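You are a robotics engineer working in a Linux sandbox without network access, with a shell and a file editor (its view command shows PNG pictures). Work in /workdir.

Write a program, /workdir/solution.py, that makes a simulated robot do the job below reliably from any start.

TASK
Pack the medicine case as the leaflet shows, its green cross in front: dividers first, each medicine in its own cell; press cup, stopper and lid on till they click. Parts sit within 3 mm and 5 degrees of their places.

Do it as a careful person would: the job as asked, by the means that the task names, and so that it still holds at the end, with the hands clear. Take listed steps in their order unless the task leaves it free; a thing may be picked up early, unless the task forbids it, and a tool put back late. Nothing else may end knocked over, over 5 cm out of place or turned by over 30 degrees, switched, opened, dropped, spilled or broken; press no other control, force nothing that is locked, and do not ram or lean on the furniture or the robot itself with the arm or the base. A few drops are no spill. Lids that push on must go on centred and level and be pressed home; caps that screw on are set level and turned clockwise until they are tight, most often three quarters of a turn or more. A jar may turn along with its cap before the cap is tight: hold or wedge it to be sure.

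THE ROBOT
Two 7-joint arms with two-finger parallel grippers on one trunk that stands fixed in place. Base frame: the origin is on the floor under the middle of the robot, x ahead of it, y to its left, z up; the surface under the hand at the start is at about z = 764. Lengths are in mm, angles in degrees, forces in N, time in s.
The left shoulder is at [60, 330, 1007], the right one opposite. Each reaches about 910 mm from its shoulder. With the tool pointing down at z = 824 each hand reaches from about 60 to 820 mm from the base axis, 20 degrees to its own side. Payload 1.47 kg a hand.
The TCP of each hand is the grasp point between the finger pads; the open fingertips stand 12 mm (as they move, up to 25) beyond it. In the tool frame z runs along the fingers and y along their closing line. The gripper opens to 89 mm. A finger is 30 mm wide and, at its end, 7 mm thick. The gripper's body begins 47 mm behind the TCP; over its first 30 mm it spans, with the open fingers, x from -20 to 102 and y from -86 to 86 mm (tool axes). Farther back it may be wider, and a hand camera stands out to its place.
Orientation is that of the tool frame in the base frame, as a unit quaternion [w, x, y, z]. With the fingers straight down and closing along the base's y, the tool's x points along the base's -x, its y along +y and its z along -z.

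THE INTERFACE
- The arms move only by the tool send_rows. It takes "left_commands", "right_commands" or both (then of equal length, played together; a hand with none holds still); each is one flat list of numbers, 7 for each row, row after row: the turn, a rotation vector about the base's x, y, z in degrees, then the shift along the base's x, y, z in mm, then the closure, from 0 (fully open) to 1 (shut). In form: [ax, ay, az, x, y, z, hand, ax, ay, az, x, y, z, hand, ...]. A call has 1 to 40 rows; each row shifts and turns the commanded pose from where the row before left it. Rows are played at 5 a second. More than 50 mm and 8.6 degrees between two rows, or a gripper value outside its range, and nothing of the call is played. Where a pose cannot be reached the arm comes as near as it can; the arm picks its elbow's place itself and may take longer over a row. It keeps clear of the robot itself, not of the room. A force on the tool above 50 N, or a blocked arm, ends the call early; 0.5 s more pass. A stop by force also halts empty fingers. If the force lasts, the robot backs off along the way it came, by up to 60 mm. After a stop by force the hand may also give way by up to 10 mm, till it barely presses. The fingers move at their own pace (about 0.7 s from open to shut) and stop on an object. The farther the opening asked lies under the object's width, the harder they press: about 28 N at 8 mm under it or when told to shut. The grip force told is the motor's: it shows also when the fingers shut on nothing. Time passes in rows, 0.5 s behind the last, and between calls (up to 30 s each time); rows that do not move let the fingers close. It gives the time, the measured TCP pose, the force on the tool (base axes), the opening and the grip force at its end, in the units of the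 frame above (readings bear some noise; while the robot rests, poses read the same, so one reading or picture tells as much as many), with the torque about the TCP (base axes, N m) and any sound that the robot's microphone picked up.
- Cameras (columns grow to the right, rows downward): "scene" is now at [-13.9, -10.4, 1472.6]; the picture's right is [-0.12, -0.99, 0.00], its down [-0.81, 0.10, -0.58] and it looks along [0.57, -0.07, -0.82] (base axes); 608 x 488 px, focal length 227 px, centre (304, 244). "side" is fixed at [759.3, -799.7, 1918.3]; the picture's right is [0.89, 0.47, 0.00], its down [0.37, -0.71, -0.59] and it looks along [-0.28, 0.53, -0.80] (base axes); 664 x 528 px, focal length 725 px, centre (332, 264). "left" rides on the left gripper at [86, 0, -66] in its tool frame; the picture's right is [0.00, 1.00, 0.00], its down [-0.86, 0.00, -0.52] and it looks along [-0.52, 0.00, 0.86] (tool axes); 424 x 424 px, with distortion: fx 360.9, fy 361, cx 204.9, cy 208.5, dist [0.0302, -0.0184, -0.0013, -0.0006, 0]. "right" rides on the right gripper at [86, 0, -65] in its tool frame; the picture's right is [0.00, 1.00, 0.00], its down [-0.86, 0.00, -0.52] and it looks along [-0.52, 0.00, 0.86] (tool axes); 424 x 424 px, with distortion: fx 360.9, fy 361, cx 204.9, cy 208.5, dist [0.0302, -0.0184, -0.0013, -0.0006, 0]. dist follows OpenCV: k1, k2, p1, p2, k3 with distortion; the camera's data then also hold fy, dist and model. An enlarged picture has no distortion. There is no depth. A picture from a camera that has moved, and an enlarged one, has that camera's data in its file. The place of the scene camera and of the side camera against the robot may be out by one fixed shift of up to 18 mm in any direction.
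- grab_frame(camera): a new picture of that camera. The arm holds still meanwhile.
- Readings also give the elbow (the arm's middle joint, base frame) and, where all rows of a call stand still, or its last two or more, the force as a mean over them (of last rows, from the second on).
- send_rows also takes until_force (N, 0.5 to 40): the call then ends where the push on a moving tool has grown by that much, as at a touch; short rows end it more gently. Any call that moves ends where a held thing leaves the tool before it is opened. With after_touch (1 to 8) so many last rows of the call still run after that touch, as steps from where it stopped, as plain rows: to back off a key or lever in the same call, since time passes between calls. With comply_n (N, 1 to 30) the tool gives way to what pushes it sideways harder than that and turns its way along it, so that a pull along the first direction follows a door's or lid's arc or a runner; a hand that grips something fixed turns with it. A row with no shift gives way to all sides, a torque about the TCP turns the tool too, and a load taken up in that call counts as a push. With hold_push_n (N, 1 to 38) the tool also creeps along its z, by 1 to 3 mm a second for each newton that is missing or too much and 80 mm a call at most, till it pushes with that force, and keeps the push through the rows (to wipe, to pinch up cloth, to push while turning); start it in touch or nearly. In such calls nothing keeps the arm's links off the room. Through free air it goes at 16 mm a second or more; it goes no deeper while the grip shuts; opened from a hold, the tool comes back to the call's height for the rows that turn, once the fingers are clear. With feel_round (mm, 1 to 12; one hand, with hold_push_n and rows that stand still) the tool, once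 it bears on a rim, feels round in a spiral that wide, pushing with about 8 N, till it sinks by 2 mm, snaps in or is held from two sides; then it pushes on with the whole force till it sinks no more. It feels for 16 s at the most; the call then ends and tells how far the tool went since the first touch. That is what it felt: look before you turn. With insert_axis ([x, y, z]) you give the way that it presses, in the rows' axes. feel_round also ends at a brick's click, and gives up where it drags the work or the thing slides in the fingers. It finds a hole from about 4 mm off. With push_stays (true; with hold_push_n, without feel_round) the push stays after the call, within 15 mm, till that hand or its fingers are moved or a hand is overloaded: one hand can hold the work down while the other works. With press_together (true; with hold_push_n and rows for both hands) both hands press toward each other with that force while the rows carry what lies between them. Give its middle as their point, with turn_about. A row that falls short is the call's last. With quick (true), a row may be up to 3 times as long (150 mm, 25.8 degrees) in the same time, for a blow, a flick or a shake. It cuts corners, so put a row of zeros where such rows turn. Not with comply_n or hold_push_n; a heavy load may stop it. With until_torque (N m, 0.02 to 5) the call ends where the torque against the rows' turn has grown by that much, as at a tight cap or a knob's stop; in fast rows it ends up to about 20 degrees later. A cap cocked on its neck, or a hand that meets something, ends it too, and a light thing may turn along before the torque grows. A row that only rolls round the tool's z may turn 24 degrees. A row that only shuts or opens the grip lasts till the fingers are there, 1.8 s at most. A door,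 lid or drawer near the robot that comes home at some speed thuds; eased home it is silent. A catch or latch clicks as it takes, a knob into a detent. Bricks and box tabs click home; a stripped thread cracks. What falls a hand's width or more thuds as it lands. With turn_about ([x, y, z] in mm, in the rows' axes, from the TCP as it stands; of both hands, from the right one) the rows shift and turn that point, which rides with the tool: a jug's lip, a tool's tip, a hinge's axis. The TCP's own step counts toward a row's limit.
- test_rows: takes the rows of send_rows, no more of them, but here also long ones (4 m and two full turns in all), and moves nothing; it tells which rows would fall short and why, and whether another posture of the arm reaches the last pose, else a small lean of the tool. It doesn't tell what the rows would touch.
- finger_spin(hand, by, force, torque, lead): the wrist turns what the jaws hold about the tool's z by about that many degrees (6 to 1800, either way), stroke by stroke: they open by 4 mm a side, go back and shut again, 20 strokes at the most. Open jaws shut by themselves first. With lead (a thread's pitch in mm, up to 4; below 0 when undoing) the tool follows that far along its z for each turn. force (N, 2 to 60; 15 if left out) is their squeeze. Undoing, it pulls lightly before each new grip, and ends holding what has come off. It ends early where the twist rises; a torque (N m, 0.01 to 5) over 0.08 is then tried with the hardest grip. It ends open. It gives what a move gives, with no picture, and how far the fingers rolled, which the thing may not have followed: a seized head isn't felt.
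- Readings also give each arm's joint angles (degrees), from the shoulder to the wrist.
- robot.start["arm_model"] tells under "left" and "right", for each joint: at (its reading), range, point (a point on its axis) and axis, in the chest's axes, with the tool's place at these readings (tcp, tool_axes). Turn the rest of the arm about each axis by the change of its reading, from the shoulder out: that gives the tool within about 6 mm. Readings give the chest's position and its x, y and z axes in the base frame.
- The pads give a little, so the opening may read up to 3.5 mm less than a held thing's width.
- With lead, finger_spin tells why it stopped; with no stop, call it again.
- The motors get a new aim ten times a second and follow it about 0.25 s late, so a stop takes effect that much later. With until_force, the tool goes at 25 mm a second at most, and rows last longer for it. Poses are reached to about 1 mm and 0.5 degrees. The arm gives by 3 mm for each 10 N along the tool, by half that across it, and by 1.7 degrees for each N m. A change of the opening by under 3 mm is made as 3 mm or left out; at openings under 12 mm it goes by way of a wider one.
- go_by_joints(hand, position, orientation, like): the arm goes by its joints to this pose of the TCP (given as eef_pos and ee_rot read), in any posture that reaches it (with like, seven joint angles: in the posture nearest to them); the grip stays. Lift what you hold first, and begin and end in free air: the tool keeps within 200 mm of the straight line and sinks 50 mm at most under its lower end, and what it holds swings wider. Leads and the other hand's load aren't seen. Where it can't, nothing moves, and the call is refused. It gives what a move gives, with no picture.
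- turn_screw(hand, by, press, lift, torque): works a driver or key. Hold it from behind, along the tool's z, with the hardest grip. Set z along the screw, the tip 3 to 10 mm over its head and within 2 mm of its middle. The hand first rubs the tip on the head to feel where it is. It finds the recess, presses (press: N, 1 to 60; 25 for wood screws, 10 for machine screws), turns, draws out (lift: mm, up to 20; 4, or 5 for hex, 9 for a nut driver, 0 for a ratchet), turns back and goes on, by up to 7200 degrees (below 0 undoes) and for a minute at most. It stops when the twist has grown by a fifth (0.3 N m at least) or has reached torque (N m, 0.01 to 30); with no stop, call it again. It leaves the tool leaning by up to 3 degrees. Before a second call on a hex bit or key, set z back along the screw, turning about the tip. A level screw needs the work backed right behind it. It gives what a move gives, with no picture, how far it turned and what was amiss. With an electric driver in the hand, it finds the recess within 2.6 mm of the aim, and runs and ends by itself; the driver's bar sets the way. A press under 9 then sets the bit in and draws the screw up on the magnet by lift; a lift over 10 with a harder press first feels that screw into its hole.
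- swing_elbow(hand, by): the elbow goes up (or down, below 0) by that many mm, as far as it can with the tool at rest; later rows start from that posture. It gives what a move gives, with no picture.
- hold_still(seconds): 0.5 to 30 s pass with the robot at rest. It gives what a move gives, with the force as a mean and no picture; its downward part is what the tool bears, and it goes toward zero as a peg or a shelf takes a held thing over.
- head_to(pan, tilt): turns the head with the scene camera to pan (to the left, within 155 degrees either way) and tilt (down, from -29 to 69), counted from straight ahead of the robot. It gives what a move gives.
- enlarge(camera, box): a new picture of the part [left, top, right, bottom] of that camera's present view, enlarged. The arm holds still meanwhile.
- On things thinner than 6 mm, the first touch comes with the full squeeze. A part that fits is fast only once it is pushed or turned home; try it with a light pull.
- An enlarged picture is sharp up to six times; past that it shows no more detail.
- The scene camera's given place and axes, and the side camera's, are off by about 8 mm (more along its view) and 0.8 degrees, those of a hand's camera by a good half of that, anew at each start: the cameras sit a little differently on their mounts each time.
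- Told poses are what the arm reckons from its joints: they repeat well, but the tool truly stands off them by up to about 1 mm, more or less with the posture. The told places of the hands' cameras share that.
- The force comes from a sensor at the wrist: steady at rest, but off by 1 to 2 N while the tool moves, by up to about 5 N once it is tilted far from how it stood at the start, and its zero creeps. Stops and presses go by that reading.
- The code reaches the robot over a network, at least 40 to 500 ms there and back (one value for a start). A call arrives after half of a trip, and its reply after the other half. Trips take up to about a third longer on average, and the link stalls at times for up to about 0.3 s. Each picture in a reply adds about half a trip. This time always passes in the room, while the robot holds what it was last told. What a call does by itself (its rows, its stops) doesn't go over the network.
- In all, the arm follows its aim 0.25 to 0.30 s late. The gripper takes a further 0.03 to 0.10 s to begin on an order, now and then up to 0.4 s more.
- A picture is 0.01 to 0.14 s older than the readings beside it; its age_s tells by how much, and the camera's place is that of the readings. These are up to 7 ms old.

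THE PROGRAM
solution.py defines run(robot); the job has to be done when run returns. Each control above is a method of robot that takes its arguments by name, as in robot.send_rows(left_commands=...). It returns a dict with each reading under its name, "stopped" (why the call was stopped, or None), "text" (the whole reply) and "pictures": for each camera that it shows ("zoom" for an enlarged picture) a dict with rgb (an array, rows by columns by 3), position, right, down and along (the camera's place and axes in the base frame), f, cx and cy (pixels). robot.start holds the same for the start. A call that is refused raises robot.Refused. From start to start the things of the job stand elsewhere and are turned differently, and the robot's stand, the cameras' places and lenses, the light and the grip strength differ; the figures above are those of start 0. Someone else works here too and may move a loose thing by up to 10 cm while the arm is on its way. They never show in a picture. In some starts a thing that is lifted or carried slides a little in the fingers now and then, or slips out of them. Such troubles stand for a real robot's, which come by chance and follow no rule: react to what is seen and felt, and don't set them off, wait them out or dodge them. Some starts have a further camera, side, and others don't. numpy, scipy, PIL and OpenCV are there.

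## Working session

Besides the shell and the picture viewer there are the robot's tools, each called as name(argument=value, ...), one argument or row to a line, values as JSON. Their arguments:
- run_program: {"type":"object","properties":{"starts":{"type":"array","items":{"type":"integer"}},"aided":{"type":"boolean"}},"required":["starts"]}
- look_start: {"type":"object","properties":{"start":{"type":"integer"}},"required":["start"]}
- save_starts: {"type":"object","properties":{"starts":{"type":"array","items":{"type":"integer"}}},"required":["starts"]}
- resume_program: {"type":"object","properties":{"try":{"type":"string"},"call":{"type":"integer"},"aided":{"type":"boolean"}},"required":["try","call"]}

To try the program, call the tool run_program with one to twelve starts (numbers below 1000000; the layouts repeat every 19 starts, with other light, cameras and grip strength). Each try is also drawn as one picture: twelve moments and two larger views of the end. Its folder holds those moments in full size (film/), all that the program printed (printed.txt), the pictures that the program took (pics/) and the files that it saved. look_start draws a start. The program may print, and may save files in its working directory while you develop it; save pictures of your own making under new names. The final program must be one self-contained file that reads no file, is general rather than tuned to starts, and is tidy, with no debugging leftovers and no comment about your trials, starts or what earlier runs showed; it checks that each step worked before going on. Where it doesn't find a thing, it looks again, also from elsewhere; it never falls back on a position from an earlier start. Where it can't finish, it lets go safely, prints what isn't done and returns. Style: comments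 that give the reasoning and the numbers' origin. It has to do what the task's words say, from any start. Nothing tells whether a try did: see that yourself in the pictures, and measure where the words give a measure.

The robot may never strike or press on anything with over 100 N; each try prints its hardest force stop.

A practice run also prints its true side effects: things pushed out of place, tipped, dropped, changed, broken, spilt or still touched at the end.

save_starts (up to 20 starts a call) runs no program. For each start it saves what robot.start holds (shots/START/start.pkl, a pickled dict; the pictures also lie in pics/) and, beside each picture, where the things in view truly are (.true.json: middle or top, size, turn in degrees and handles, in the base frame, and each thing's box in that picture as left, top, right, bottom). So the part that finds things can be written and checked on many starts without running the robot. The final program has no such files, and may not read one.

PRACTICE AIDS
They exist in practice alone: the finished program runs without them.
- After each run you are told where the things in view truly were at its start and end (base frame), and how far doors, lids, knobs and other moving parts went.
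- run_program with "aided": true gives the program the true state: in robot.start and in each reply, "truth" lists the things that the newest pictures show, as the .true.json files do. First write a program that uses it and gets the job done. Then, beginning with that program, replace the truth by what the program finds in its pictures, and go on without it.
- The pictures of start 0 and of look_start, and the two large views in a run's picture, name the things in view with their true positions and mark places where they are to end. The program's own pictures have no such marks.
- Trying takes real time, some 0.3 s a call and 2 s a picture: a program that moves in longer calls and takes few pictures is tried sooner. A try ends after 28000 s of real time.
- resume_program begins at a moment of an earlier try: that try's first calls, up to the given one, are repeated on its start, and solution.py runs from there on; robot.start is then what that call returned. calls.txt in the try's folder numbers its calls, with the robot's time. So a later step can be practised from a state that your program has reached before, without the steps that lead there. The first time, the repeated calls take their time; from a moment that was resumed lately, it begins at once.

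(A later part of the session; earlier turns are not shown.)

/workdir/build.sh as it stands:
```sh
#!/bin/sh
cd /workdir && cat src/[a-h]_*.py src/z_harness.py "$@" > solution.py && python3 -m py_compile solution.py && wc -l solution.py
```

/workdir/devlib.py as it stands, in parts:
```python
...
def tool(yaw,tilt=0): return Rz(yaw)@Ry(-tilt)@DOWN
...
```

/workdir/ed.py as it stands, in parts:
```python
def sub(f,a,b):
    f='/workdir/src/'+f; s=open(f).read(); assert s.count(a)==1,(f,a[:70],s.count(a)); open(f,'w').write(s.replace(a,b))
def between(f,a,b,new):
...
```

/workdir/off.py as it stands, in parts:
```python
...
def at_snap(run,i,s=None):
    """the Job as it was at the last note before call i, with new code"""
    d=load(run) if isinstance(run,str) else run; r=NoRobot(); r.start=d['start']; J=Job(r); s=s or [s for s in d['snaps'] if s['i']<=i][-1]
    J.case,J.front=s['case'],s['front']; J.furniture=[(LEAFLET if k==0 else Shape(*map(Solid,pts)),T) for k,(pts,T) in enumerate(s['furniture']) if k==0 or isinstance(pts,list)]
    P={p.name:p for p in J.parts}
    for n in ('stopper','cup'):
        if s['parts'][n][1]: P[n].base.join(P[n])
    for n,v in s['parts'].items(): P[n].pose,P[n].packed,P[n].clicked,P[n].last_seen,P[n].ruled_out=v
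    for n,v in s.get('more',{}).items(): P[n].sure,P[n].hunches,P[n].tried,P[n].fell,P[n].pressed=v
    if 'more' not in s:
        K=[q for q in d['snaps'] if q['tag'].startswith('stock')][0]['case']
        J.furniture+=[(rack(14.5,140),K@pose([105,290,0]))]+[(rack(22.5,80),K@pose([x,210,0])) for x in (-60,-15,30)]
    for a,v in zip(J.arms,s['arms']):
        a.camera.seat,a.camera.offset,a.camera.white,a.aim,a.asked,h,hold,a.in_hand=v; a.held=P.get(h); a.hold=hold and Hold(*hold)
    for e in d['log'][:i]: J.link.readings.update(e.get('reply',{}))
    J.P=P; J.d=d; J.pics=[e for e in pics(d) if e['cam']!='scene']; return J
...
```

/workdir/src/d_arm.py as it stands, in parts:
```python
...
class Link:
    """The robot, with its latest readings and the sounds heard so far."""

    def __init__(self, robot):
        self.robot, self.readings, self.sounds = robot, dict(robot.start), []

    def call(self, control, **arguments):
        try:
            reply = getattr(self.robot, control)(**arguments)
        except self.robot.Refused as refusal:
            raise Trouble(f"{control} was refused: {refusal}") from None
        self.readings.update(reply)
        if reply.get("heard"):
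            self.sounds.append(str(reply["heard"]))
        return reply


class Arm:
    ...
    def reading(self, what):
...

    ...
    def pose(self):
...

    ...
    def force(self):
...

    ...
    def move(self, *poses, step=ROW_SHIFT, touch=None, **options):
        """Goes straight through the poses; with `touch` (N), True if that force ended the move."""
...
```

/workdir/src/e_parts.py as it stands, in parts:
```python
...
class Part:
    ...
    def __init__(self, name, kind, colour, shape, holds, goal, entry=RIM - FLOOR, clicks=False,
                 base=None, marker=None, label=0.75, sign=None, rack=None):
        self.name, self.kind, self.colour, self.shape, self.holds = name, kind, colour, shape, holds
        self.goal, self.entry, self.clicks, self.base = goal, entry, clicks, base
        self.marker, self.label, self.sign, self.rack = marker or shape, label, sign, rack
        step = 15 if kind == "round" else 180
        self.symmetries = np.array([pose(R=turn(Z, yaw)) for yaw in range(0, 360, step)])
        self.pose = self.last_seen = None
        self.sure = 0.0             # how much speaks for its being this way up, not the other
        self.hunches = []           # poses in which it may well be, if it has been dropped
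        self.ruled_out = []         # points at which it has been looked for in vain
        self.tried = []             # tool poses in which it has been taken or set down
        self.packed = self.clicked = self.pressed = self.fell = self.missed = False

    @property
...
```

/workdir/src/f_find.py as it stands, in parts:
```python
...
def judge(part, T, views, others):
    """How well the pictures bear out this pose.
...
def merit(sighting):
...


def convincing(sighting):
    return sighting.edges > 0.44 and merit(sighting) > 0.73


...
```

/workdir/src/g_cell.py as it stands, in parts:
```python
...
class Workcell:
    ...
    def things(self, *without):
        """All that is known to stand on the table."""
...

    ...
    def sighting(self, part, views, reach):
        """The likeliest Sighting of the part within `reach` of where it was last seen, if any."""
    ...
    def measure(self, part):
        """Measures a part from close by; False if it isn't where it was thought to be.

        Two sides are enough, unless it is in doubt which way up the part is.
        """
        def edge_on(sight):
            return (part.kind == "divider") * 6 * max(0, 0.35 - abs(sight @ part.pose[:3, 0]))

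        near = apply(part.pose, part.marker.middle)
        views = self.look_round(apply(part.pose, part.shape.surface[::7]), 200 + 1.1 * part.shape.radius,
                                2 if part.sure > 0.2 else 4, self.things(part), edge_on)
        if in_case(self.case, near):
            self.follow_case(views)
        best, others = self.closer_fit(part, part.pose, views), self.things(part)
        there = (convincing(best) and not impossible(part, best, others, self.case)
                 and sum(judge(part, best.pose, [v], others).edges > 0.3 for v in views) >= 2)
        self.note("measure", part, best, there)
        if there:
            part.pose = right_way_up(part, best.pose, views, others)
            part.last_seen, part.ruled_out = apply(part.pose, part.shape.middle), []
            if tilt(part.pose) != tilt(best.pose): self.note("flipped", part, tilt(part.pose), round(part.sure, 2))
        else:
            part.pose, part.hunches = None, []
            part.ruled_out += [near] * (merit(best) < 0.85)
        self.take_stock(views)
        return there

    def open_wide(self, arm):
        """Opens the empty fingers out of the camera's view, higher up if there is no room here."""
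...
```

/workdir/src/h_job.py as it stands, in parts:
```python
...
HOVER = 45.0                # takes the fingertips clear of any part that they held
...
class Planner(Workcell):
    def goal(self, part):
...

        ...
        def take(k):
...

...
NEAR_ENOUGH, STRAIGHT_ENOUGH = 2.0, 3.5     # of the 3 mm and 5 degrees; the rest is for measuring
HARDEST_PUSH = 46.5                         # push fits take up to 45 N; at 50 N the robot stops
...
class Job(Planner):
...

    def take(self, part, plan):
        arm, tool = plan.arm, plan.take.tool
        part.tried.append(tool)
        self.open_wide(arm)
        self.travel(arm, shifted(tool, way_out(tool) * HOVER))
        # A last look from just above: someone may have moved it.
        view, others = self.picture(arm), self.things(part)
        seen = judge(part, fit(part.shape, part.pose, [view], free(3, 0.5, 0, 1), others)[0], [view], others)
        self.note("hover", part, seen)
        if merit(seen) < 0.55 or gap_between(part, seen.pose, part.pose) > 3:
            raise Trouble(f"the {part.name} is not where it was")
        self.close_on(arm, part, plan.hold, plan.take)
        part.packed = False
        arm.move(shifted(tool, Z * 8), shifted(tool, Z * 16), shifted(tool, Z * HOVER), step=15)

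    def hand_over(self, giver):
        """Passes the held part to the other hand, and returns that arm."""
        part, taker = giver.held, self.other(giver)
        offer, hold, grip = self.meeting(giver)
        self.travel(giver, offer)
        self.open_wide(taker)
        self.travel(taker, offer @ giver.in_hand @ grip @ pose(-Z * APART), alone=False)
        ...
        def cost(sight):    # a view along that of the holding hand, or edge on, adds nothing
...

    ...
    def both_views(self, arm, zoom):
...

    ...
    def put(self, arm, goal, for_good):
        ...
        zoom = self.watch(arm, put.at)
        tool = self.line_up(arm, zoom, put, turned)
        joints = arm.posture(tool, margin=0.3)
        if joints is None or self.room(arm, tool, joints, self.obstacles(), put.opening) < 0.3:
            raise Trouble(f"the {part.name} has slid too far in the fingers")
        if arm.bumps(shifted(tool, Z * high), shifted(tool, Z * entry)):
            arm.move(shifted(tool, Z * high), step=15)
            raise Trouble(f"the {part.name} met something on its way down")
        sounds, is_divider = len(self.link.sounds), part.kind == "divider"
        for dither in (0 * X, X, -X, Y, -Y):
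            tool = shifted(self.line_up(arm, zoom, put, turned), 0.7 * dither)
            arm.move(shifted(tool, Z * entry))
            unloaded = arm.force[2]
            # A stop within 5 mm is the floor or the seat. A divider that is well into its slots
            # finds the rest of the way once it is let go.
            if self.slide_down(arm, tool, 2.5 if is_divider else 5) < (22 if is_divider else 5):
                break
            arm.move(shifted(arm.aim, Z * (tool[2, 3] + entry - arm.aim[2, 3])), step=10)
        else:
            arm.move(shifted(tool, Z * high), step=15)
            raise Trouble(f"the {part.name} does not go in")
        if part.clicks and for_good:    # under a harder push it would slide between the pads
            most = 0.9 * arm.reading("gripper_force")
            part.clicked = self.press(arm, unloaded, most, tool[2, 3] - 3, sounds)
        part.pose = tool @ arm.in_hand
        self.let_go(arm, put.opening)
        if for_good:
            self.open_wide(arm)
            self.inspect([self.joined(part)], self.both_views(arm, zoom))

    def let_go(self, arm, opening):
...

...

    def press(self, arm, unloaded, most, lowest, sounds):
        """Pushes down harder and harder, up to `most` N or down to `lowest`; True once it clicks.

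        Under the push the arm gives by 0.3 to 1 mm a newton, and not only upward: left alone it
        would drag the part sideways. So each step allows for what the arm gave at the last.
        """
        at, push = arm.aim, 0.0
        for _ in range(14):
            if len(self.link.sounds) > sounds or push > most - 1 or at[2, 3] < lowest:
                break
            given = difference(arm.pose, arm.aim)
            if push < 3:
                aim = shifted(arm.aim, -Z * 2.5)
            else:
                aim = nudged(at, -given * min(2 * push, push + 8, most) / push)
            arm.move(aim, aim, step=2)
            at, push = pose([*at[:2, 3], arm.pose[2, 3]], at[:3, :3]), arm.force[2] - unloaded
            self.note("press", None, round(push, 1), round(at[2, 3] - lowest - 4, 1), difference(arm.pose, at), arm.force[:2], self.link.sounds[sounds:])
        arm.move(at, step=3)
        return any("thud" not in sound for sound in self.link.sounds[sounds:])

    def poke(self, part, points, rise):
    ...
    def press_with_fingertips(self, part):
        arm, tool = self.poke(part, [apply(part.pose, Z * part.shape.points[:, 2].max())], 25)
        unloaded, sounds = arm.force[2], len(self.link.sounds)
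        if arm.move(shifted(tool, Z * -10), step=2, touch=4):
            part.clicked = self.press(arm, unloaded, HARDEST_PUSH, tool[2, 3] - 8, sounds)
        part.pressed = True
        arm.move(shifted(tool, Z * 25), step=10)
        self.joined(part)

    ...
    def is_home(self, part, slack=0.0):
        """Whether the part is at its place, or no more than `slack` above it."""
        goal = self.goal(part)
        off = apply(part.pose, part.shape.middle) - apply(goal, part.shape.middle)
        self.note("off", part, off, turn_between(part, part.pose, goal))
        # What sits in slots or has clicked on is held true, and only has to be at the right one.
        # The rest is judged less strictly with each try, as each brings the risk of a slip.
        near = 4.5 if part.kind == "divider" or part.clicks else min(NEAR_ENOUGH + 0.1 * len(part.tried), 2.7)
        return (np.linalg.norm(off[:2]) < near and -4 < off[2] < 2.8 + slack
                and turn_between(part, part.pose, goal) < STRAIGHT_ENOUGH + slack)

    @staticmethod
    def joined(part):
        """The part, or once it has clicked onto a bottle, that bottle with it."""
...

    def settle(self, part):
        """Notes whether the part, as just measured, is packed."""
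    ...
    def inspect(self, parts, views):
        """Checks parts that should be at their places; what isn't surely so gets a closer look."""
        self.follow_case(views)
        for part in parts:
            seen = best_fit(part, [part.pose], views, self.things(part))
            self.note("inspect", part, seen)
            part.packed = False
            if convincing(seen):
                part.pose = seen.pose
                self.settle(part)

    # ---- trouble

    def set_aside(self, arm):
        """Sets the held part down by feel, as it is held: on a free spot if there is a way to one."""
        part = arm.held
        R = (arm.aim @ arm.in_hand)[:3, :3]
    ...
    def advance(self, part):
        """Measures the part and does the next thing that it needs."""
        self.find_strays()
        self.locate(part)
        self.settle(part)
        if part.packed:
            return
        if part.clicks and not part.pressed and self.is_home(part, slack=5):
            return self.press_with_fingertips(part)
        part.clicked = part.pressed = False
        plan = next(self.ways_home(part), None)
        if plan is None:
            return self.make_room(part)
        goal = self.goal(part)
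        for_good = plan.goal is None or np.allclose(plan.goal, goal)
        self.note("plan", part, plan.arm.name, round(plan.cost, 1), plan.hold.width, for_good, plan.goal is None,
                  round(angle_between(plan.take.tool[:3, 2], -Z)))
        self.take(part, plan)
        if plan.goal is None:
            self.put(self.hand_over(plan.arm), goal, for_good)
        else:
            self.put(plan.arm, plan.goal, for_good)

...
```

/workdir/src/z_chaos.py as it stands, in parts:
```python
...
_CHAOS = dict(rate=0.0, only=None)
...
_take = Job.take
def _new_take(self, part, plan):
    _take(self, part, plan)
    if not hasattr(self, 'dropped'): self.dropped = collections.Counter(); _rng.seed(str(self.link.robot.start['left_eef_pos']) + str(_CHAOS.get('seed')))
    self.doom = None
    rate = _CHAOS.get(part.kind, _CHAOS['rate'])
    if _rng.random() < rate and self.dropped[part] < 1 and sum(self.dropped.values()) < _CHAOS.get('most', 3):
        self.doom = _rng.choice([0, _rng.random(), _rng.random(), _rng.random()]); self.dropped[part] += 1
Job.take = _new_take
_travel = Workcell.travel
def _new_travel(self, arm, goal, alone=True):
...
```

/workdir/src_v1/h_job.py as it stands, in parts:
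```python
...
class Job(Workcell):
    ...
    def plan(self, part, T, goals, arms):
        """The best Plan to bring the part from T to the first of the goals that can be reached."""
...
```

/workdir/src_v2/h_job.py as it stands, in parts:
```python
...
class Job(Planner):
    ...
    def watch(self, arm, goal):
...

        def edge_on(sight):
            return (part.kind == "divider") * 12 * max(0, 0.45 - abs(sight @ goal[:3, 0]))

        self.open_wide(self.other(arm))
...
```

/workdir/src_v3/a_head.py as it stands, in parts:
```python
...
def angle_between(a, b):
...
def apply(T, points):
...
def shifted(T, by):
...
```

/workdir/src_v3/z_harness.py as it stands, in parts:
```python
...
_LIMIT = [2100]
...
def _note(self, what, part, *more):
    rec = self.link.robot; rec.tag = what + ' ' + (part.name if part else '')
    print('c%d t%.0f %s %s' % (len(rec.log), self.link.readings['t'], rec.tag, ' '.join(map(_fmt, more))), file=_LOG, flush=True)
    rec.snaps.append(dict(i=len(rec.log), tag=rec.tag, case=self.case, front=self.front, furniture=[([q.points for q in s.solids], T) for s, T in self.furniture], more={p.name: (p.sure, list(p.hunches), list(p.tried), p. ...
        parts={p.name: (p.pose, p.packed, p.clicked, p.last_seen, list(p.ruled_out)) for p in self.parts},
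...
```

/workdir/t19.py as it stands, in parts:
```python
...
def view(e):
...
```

View /workdir/v/a.png

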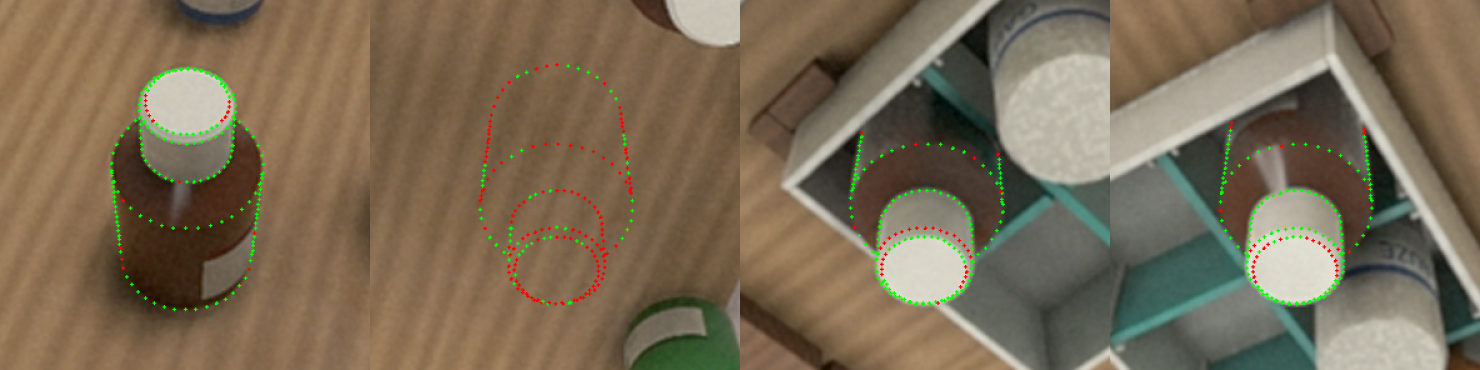

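```bash
cd /workdir && cp -r src src_v4 && cat > /tmp/e1.py <<'EOF'
exec(open('/workdir/ed.py').read())
sub('f_find','''    return sighting.edges > 0.44 and merit(sighting) > 0.73
''','''    """A blurred picture shows rounded edges poorly; the colour then has to fit all the better."""
    return merit(sighting) > (0.73 if sighting.edges > 0.44 else 0.82) and sighting.edges > 0.28
''')
sub('g_cell','''        def edge_on(sight):
            return (part.kind == "divider") * 6 * max(0, 0.35 - abs(sight @ part.pose[:3, 0]))
''','''        def cost(sight):    # not edge on, and not from where it could not be made out before
            return ((part.kind == "divider") * 6 * max(0, 0.35 - abs(sight @ part.pose[:3, 0]))
                    + sum(max(0, 30 - angle_between(sight, vain)) for vain in part.vain_sights) / 20)
''')
sub('g_cell','self.things(part), edge_on)','self.things(part), cost)')
sub('g_cell','''sum(judge(part, best.pose, [v], others).edges > 0.3 for v in views) >= 2)''','''sum(merit(judge(part, best.pose, [v], others)) > 0.45 for v in views) >= 2)''')
sub('g_cell','''            part.last_seen, part.ruled_out = apply(part.pose, part.shape.middle), []
''','''            part.last_seen, part.ruled_out, part.vain_sights = apply(part.pose, part.shape.middle), [], []
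''')
sub('g_cell','''            part.ruled_out += [near] * (merit(best) < 0.85)
''','''            part.ruled_out += [near] * (merit(best) < 0.8)
            part.vain_sights += [view.pose[:3, 2] for view in views]
''')
sub('e_parts','''        self.tried = []  ''','''        self.vain_sights = []       # lines of sight along which it could not be made out
        self.tried = []  ''')
sub('e_parts','''        self.packed = self.clicked = self.pressed = self.fell = self.missed = False
''','''        self.borne = None           # the push that it has had from the fingertips, if any
        self.packed = self.clicked = self.fell = self.missed = False
''')
sub('d_arm','''    """The robot, with its latest readings and the sounds heard so far."""''','''    """The robot, with its latest readings and the number of clicks heard so far."""''')
sub('d_arm','self.robot, self.readings, self.sounds = robot, dict(robot.start), []','self.robot, self.readings, self.clicks = robot, dict(robot.start), 0')
sub('d_arm','''        if reply.get("heard"):
            self.sounds.append(str(reply["heard"]))
''','''        self.clicks += any(word in str(reply.get("heard")) for word in ("click", "snap"))
''')
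f='h_job'
sub(f,'''        sounds, is_divider = len(self.link.sounds), part.kind == "divider"''','''        clicks, is_divider = self.link.clicks, part.kind == "divider"''')
sub(f,'''            most = 0.9 * arm.reading("gripper_force")
            part.clicked = self.press(arm, unloaded, most, tool[2, 3] - 3, sounds)
''','''            self.press(arm, unloaded, 0.9 * arm.reading("gripper_force"), tool[2, 3] - 3, clicks)
''')
sub(f,'''            self.open_wide(arm)
            self.inspect([self.joined(part)], self.both_views(arm, zoom))
''','''            self.open_wide(arm)
            part.clicked = part.clicks and self.link.clicks > clicks    # it may come as the fingers open
            self.inspect([self.joined(part)], self.both_views(arm, zoom))
''')
sub(f,'''    def press(self, arm, unloaded, most, lowest, sounds):
        """Pushes down harder and harder, up to `most` N or down to `lowest`; True once it clicks.
''','''    def press(self, arm, unloaded, most, lowest, clicks):
        """Pushes harder and harder, till a click, `most` N or the height `lowest`; returns the push.
''')
sub(f,'if len(self.link.sounds) > sounds or push','if self.link.clicks > clicks or push')
sub(f,', arm.force[:2], self.link.sounds[sounds:])',', arm.force[:2], self.link.clicks - clicks)')
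sub(f,'''        return any("thud" not in sound for sound in self.link.sounds[sounds:])
''','''        return push
''')
between(f,'''        unloaded, sounds = arm.force[2], len(self.link.sounds)
''','''        self.joined(part)
''','''        unloaded, clicks, part.borne = arm.force[2], self.link.clicks, 0.0
        if arm.move(shifted(tool, Z * -10), step=2, touch=4):
            part.borne = self.press(arm, unloaded, HARDEST_PUSH, tool[2, 3] - 8, clicks)
        arm.move(shifted(tool, Z * 25), step=10)
        part.clicked = self.link.clicks > clicks
''')
sub(f,'''        self.settle(part)
        if part.packed:
            return
        if part.clicks and not part.pressed and self.is_home(part, slack=5):
            return self.press_with_fingertips(part)
        part.clicked = part.pressed = False
''','''        if part.borne and part.borne > HARDEST_PUSH - 2 and self.is_home(part):
            part.clicked = True     # unheard, but no push fit takes more
        self.settle(self.joined(part))
        if part.packed:
            return
        if part.clicks and part.borne is None and self.is_home(part, slack=5):
            return self.press_with_fingertips(part)
        part.clicked, part.borne = False, None
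''')
sub(f,'''        self.take(part, plan)
        if plan.goal is None:
''','''        if not self.take(part, plan):
            part.packed = part.clicked = True
        elif plan.goal is None:
''')
sub(f,'''    def take(self, part, plan):
''','''    def take(self, part, plan):
        """Takes the part and lifts it; False if it is the lid, and turns out to be fast on the case."""
''')
sub(f,'''        part.packed = False
        arm.move(shifted(tool, Z * 8), shifted(tool, Z * 16), shifted(tool, Z * HOVER), step=15)
''','''        part.packed = False
        # The lid weighs 1.3 N, and 7 N with the full case on it.
        if part.kind == "lid" and self.is_home(part, slack=5) and arm.move(shifted(tool, Z * 8), step=1, touch=4.5):
            arm.move(tool, step=2)
            self.let_go(arm, plan.take.opening)
            return False
        arm.move(shifted(tool, Z * 8), shifted(tool, Z * 16), shifted(tool, Z * HOVER), step=15)
        return True
''')
sub(f,'''        near = 4.5 if part.kind == "divider" or part.clicks else min(NEAR_ENOUGH + 0.1 * len(part.tried), 2.7)
''','''        near = 4.5 if part.kind == "divider" or part.clicks else min(NEAR_ENOUGH + 0.1 * len(part.tried), 2.7)
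        if part.kind == "divider":      # its ends are hidden, so it is poorly measured lengthwise
            off -= 0.6 * (off @ goal[:3, 1]) * goal[:3, 1]
''')
sub('z_harness','p.fell, p.pressed)','p.fell, p.borne)')
sub('z_chaos','''    _take(self, part, plan)
''','''    taken = _take(self, part, plan)
''')
sub('z_chaos','''self.dropped[part] += 1
''','''self.dropped[part] += 1
    return taken
''')
EOF
cat ed.py; python3 /tmp/e1.py && sed -i 's/P\[n\].pressed=v/P[n].borne=v/' off.py && ./build.sh && grep -n "sounds\|pressed" src/*.py; cat runs/01[5-8]*/log.txt | grep -o "heard\] .*" | sort | uniq -c; grep -n -A14 "def press_with_fingertips" src/h_job.py
```

```text
def sub(f,a,b):
    f='/workdir/src/'+f; s=open(f).read(); assert s.count(a)==1,(f,a[:70],s.count(a)); open(f,'w').write(s.replace(a,b))
def between(f,a,b,new):
    "replaces from the start of a up to the start of b (None: the end)"
    f='/workdir/src/'+f; s=open(f).read(); assert s.count(a)==1,(f,a,s.count(a)); i=s.index(a); j=len(s) if b is None else s.index(b,i+1); open(f,'w').write(s[:i]+new+s[j:])
     66 heard] snap
      3 heard] thud
398:    def press_with_fingertips(self, part):
399-        arm, tool = self.poke(part, [apply(part.pose, Z * part.shape.points[:, 2].max())], 25)
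400-        unloaded, sounds = arm.force[2], len(self.link.sounds)
401-        if arm.move(shifted(tool, Z * -10), step=2, touch=4):
402-            part.clicked = self.press(arm, unloaded, HARDEST_PUSH, tool[2, 3] - 8, sounds)
403-        part.pressed = True
404-        arm.move(shifted(tool, Z * 25), step=10)
405-        self.joined(part)
406-
407-    # ---- checking
408-
409-    def is_home(self, part, slack=0.0):
410-        """Whether the part is at its place, or no more than `slack` above it."""
411-        goal = self.goal(part)
412-        off = apply(part.pose, part.shape.middle) - apply(goal, part.shape.middle)Traceback (most recent call last):
  File "/tmp/e1.py", line 2, in <module>
    sub('f_find','''    return sighting.edges > 0.44 and merit(sighting) > 0.73
    ~~~^^^^^^^^^^^^^^^^^^^^^^^^^^^^^^^^^^^^^^^^^^^^^^^^^^^^^^^^^^^^^^^^^^^^^^^^
    ''','''    """A blurred picture shows rounded edges poorly; the colour then has to fit all the better."""
    ^^^^^^^^^^^^^^^^^^^^^^^^^^^^^^^^^^^^^^^^^^^^^^^^^^^^^^^^^^^^^^^^^^^^^^^^^^^^^^^^^^^^^^^^^^^^^^^^^^^^^^^^^
        return merit(sighting) > (0.73 if sighting.edges > 0.44 else 0.82) and sighting.edges > 0.28
        ^^^^^^^^^^^^^^^^^^^^^^^^^^^^^^^^^^^^^^^^^^^^^^^^^^^^^^^^^^^^^^^^^^^^^^^^^^^^^^^^^^^^^^^^^^^^
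    ''')
    ^^^^
  File "<string>", line 2, in sub
FileNotFoundError: [Errno 2] No such file or directory: '/workdir/src/f_find'
```

```bash
cd /workdir && sed -i "s|f='/workdir/src/'+f;|f='/workdir/src/'+f+'.py'*(not f.endswith('.py'));|" ed.py && python3 /tmp/e1.py && sed -i 's/P\[n\].pressed=v/P[n].borne=v/' off.py && ./build.sh && grep -n "sounds\|pressed" src/*.py; grep -n -A10 "def press_with_fingertips" src/h_job.py; grep -n "self.take(" src/h_job.py
```

```text
2234 solution.py
405:    def press_with_fingertips(self, part):
406-        arm, tool = self.poke(part, [apply(part.pose, Z * part.shape.points[:, 2].max())], 25)
407-        unloaded, clicks, part.borne = arm.force[2], self.link.clicks, 0.0
408-        if arm.move(shifted(tool, Z * -10), step=2, touch=4):
409-            part.borne = self.press(arm, unloaded, HARDEST_PUSH, tool[2, 3] - 8, clicks)
410-        arm.move(shifted(tool, Z * 25), step=10)
411-        part.clicked = self.link.clicks > clicks
412-        self.joined(part)
413-
414-    # ---- checking
415-
522:                self.take(other, plan)
547:        if not self.take(part, plan):
```

```bash
cd /workdir && cat > /tmp/c1.py <<'EOF'
_CHAOS.update(rate=0.36, divider=0.12, lid=0.5, most=5, seed=1)
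_LIMIT[0]=3200
EOF
./build.sh src/z_chaos.py /tmp/c1.py
```

```text
2274 solution.py
```

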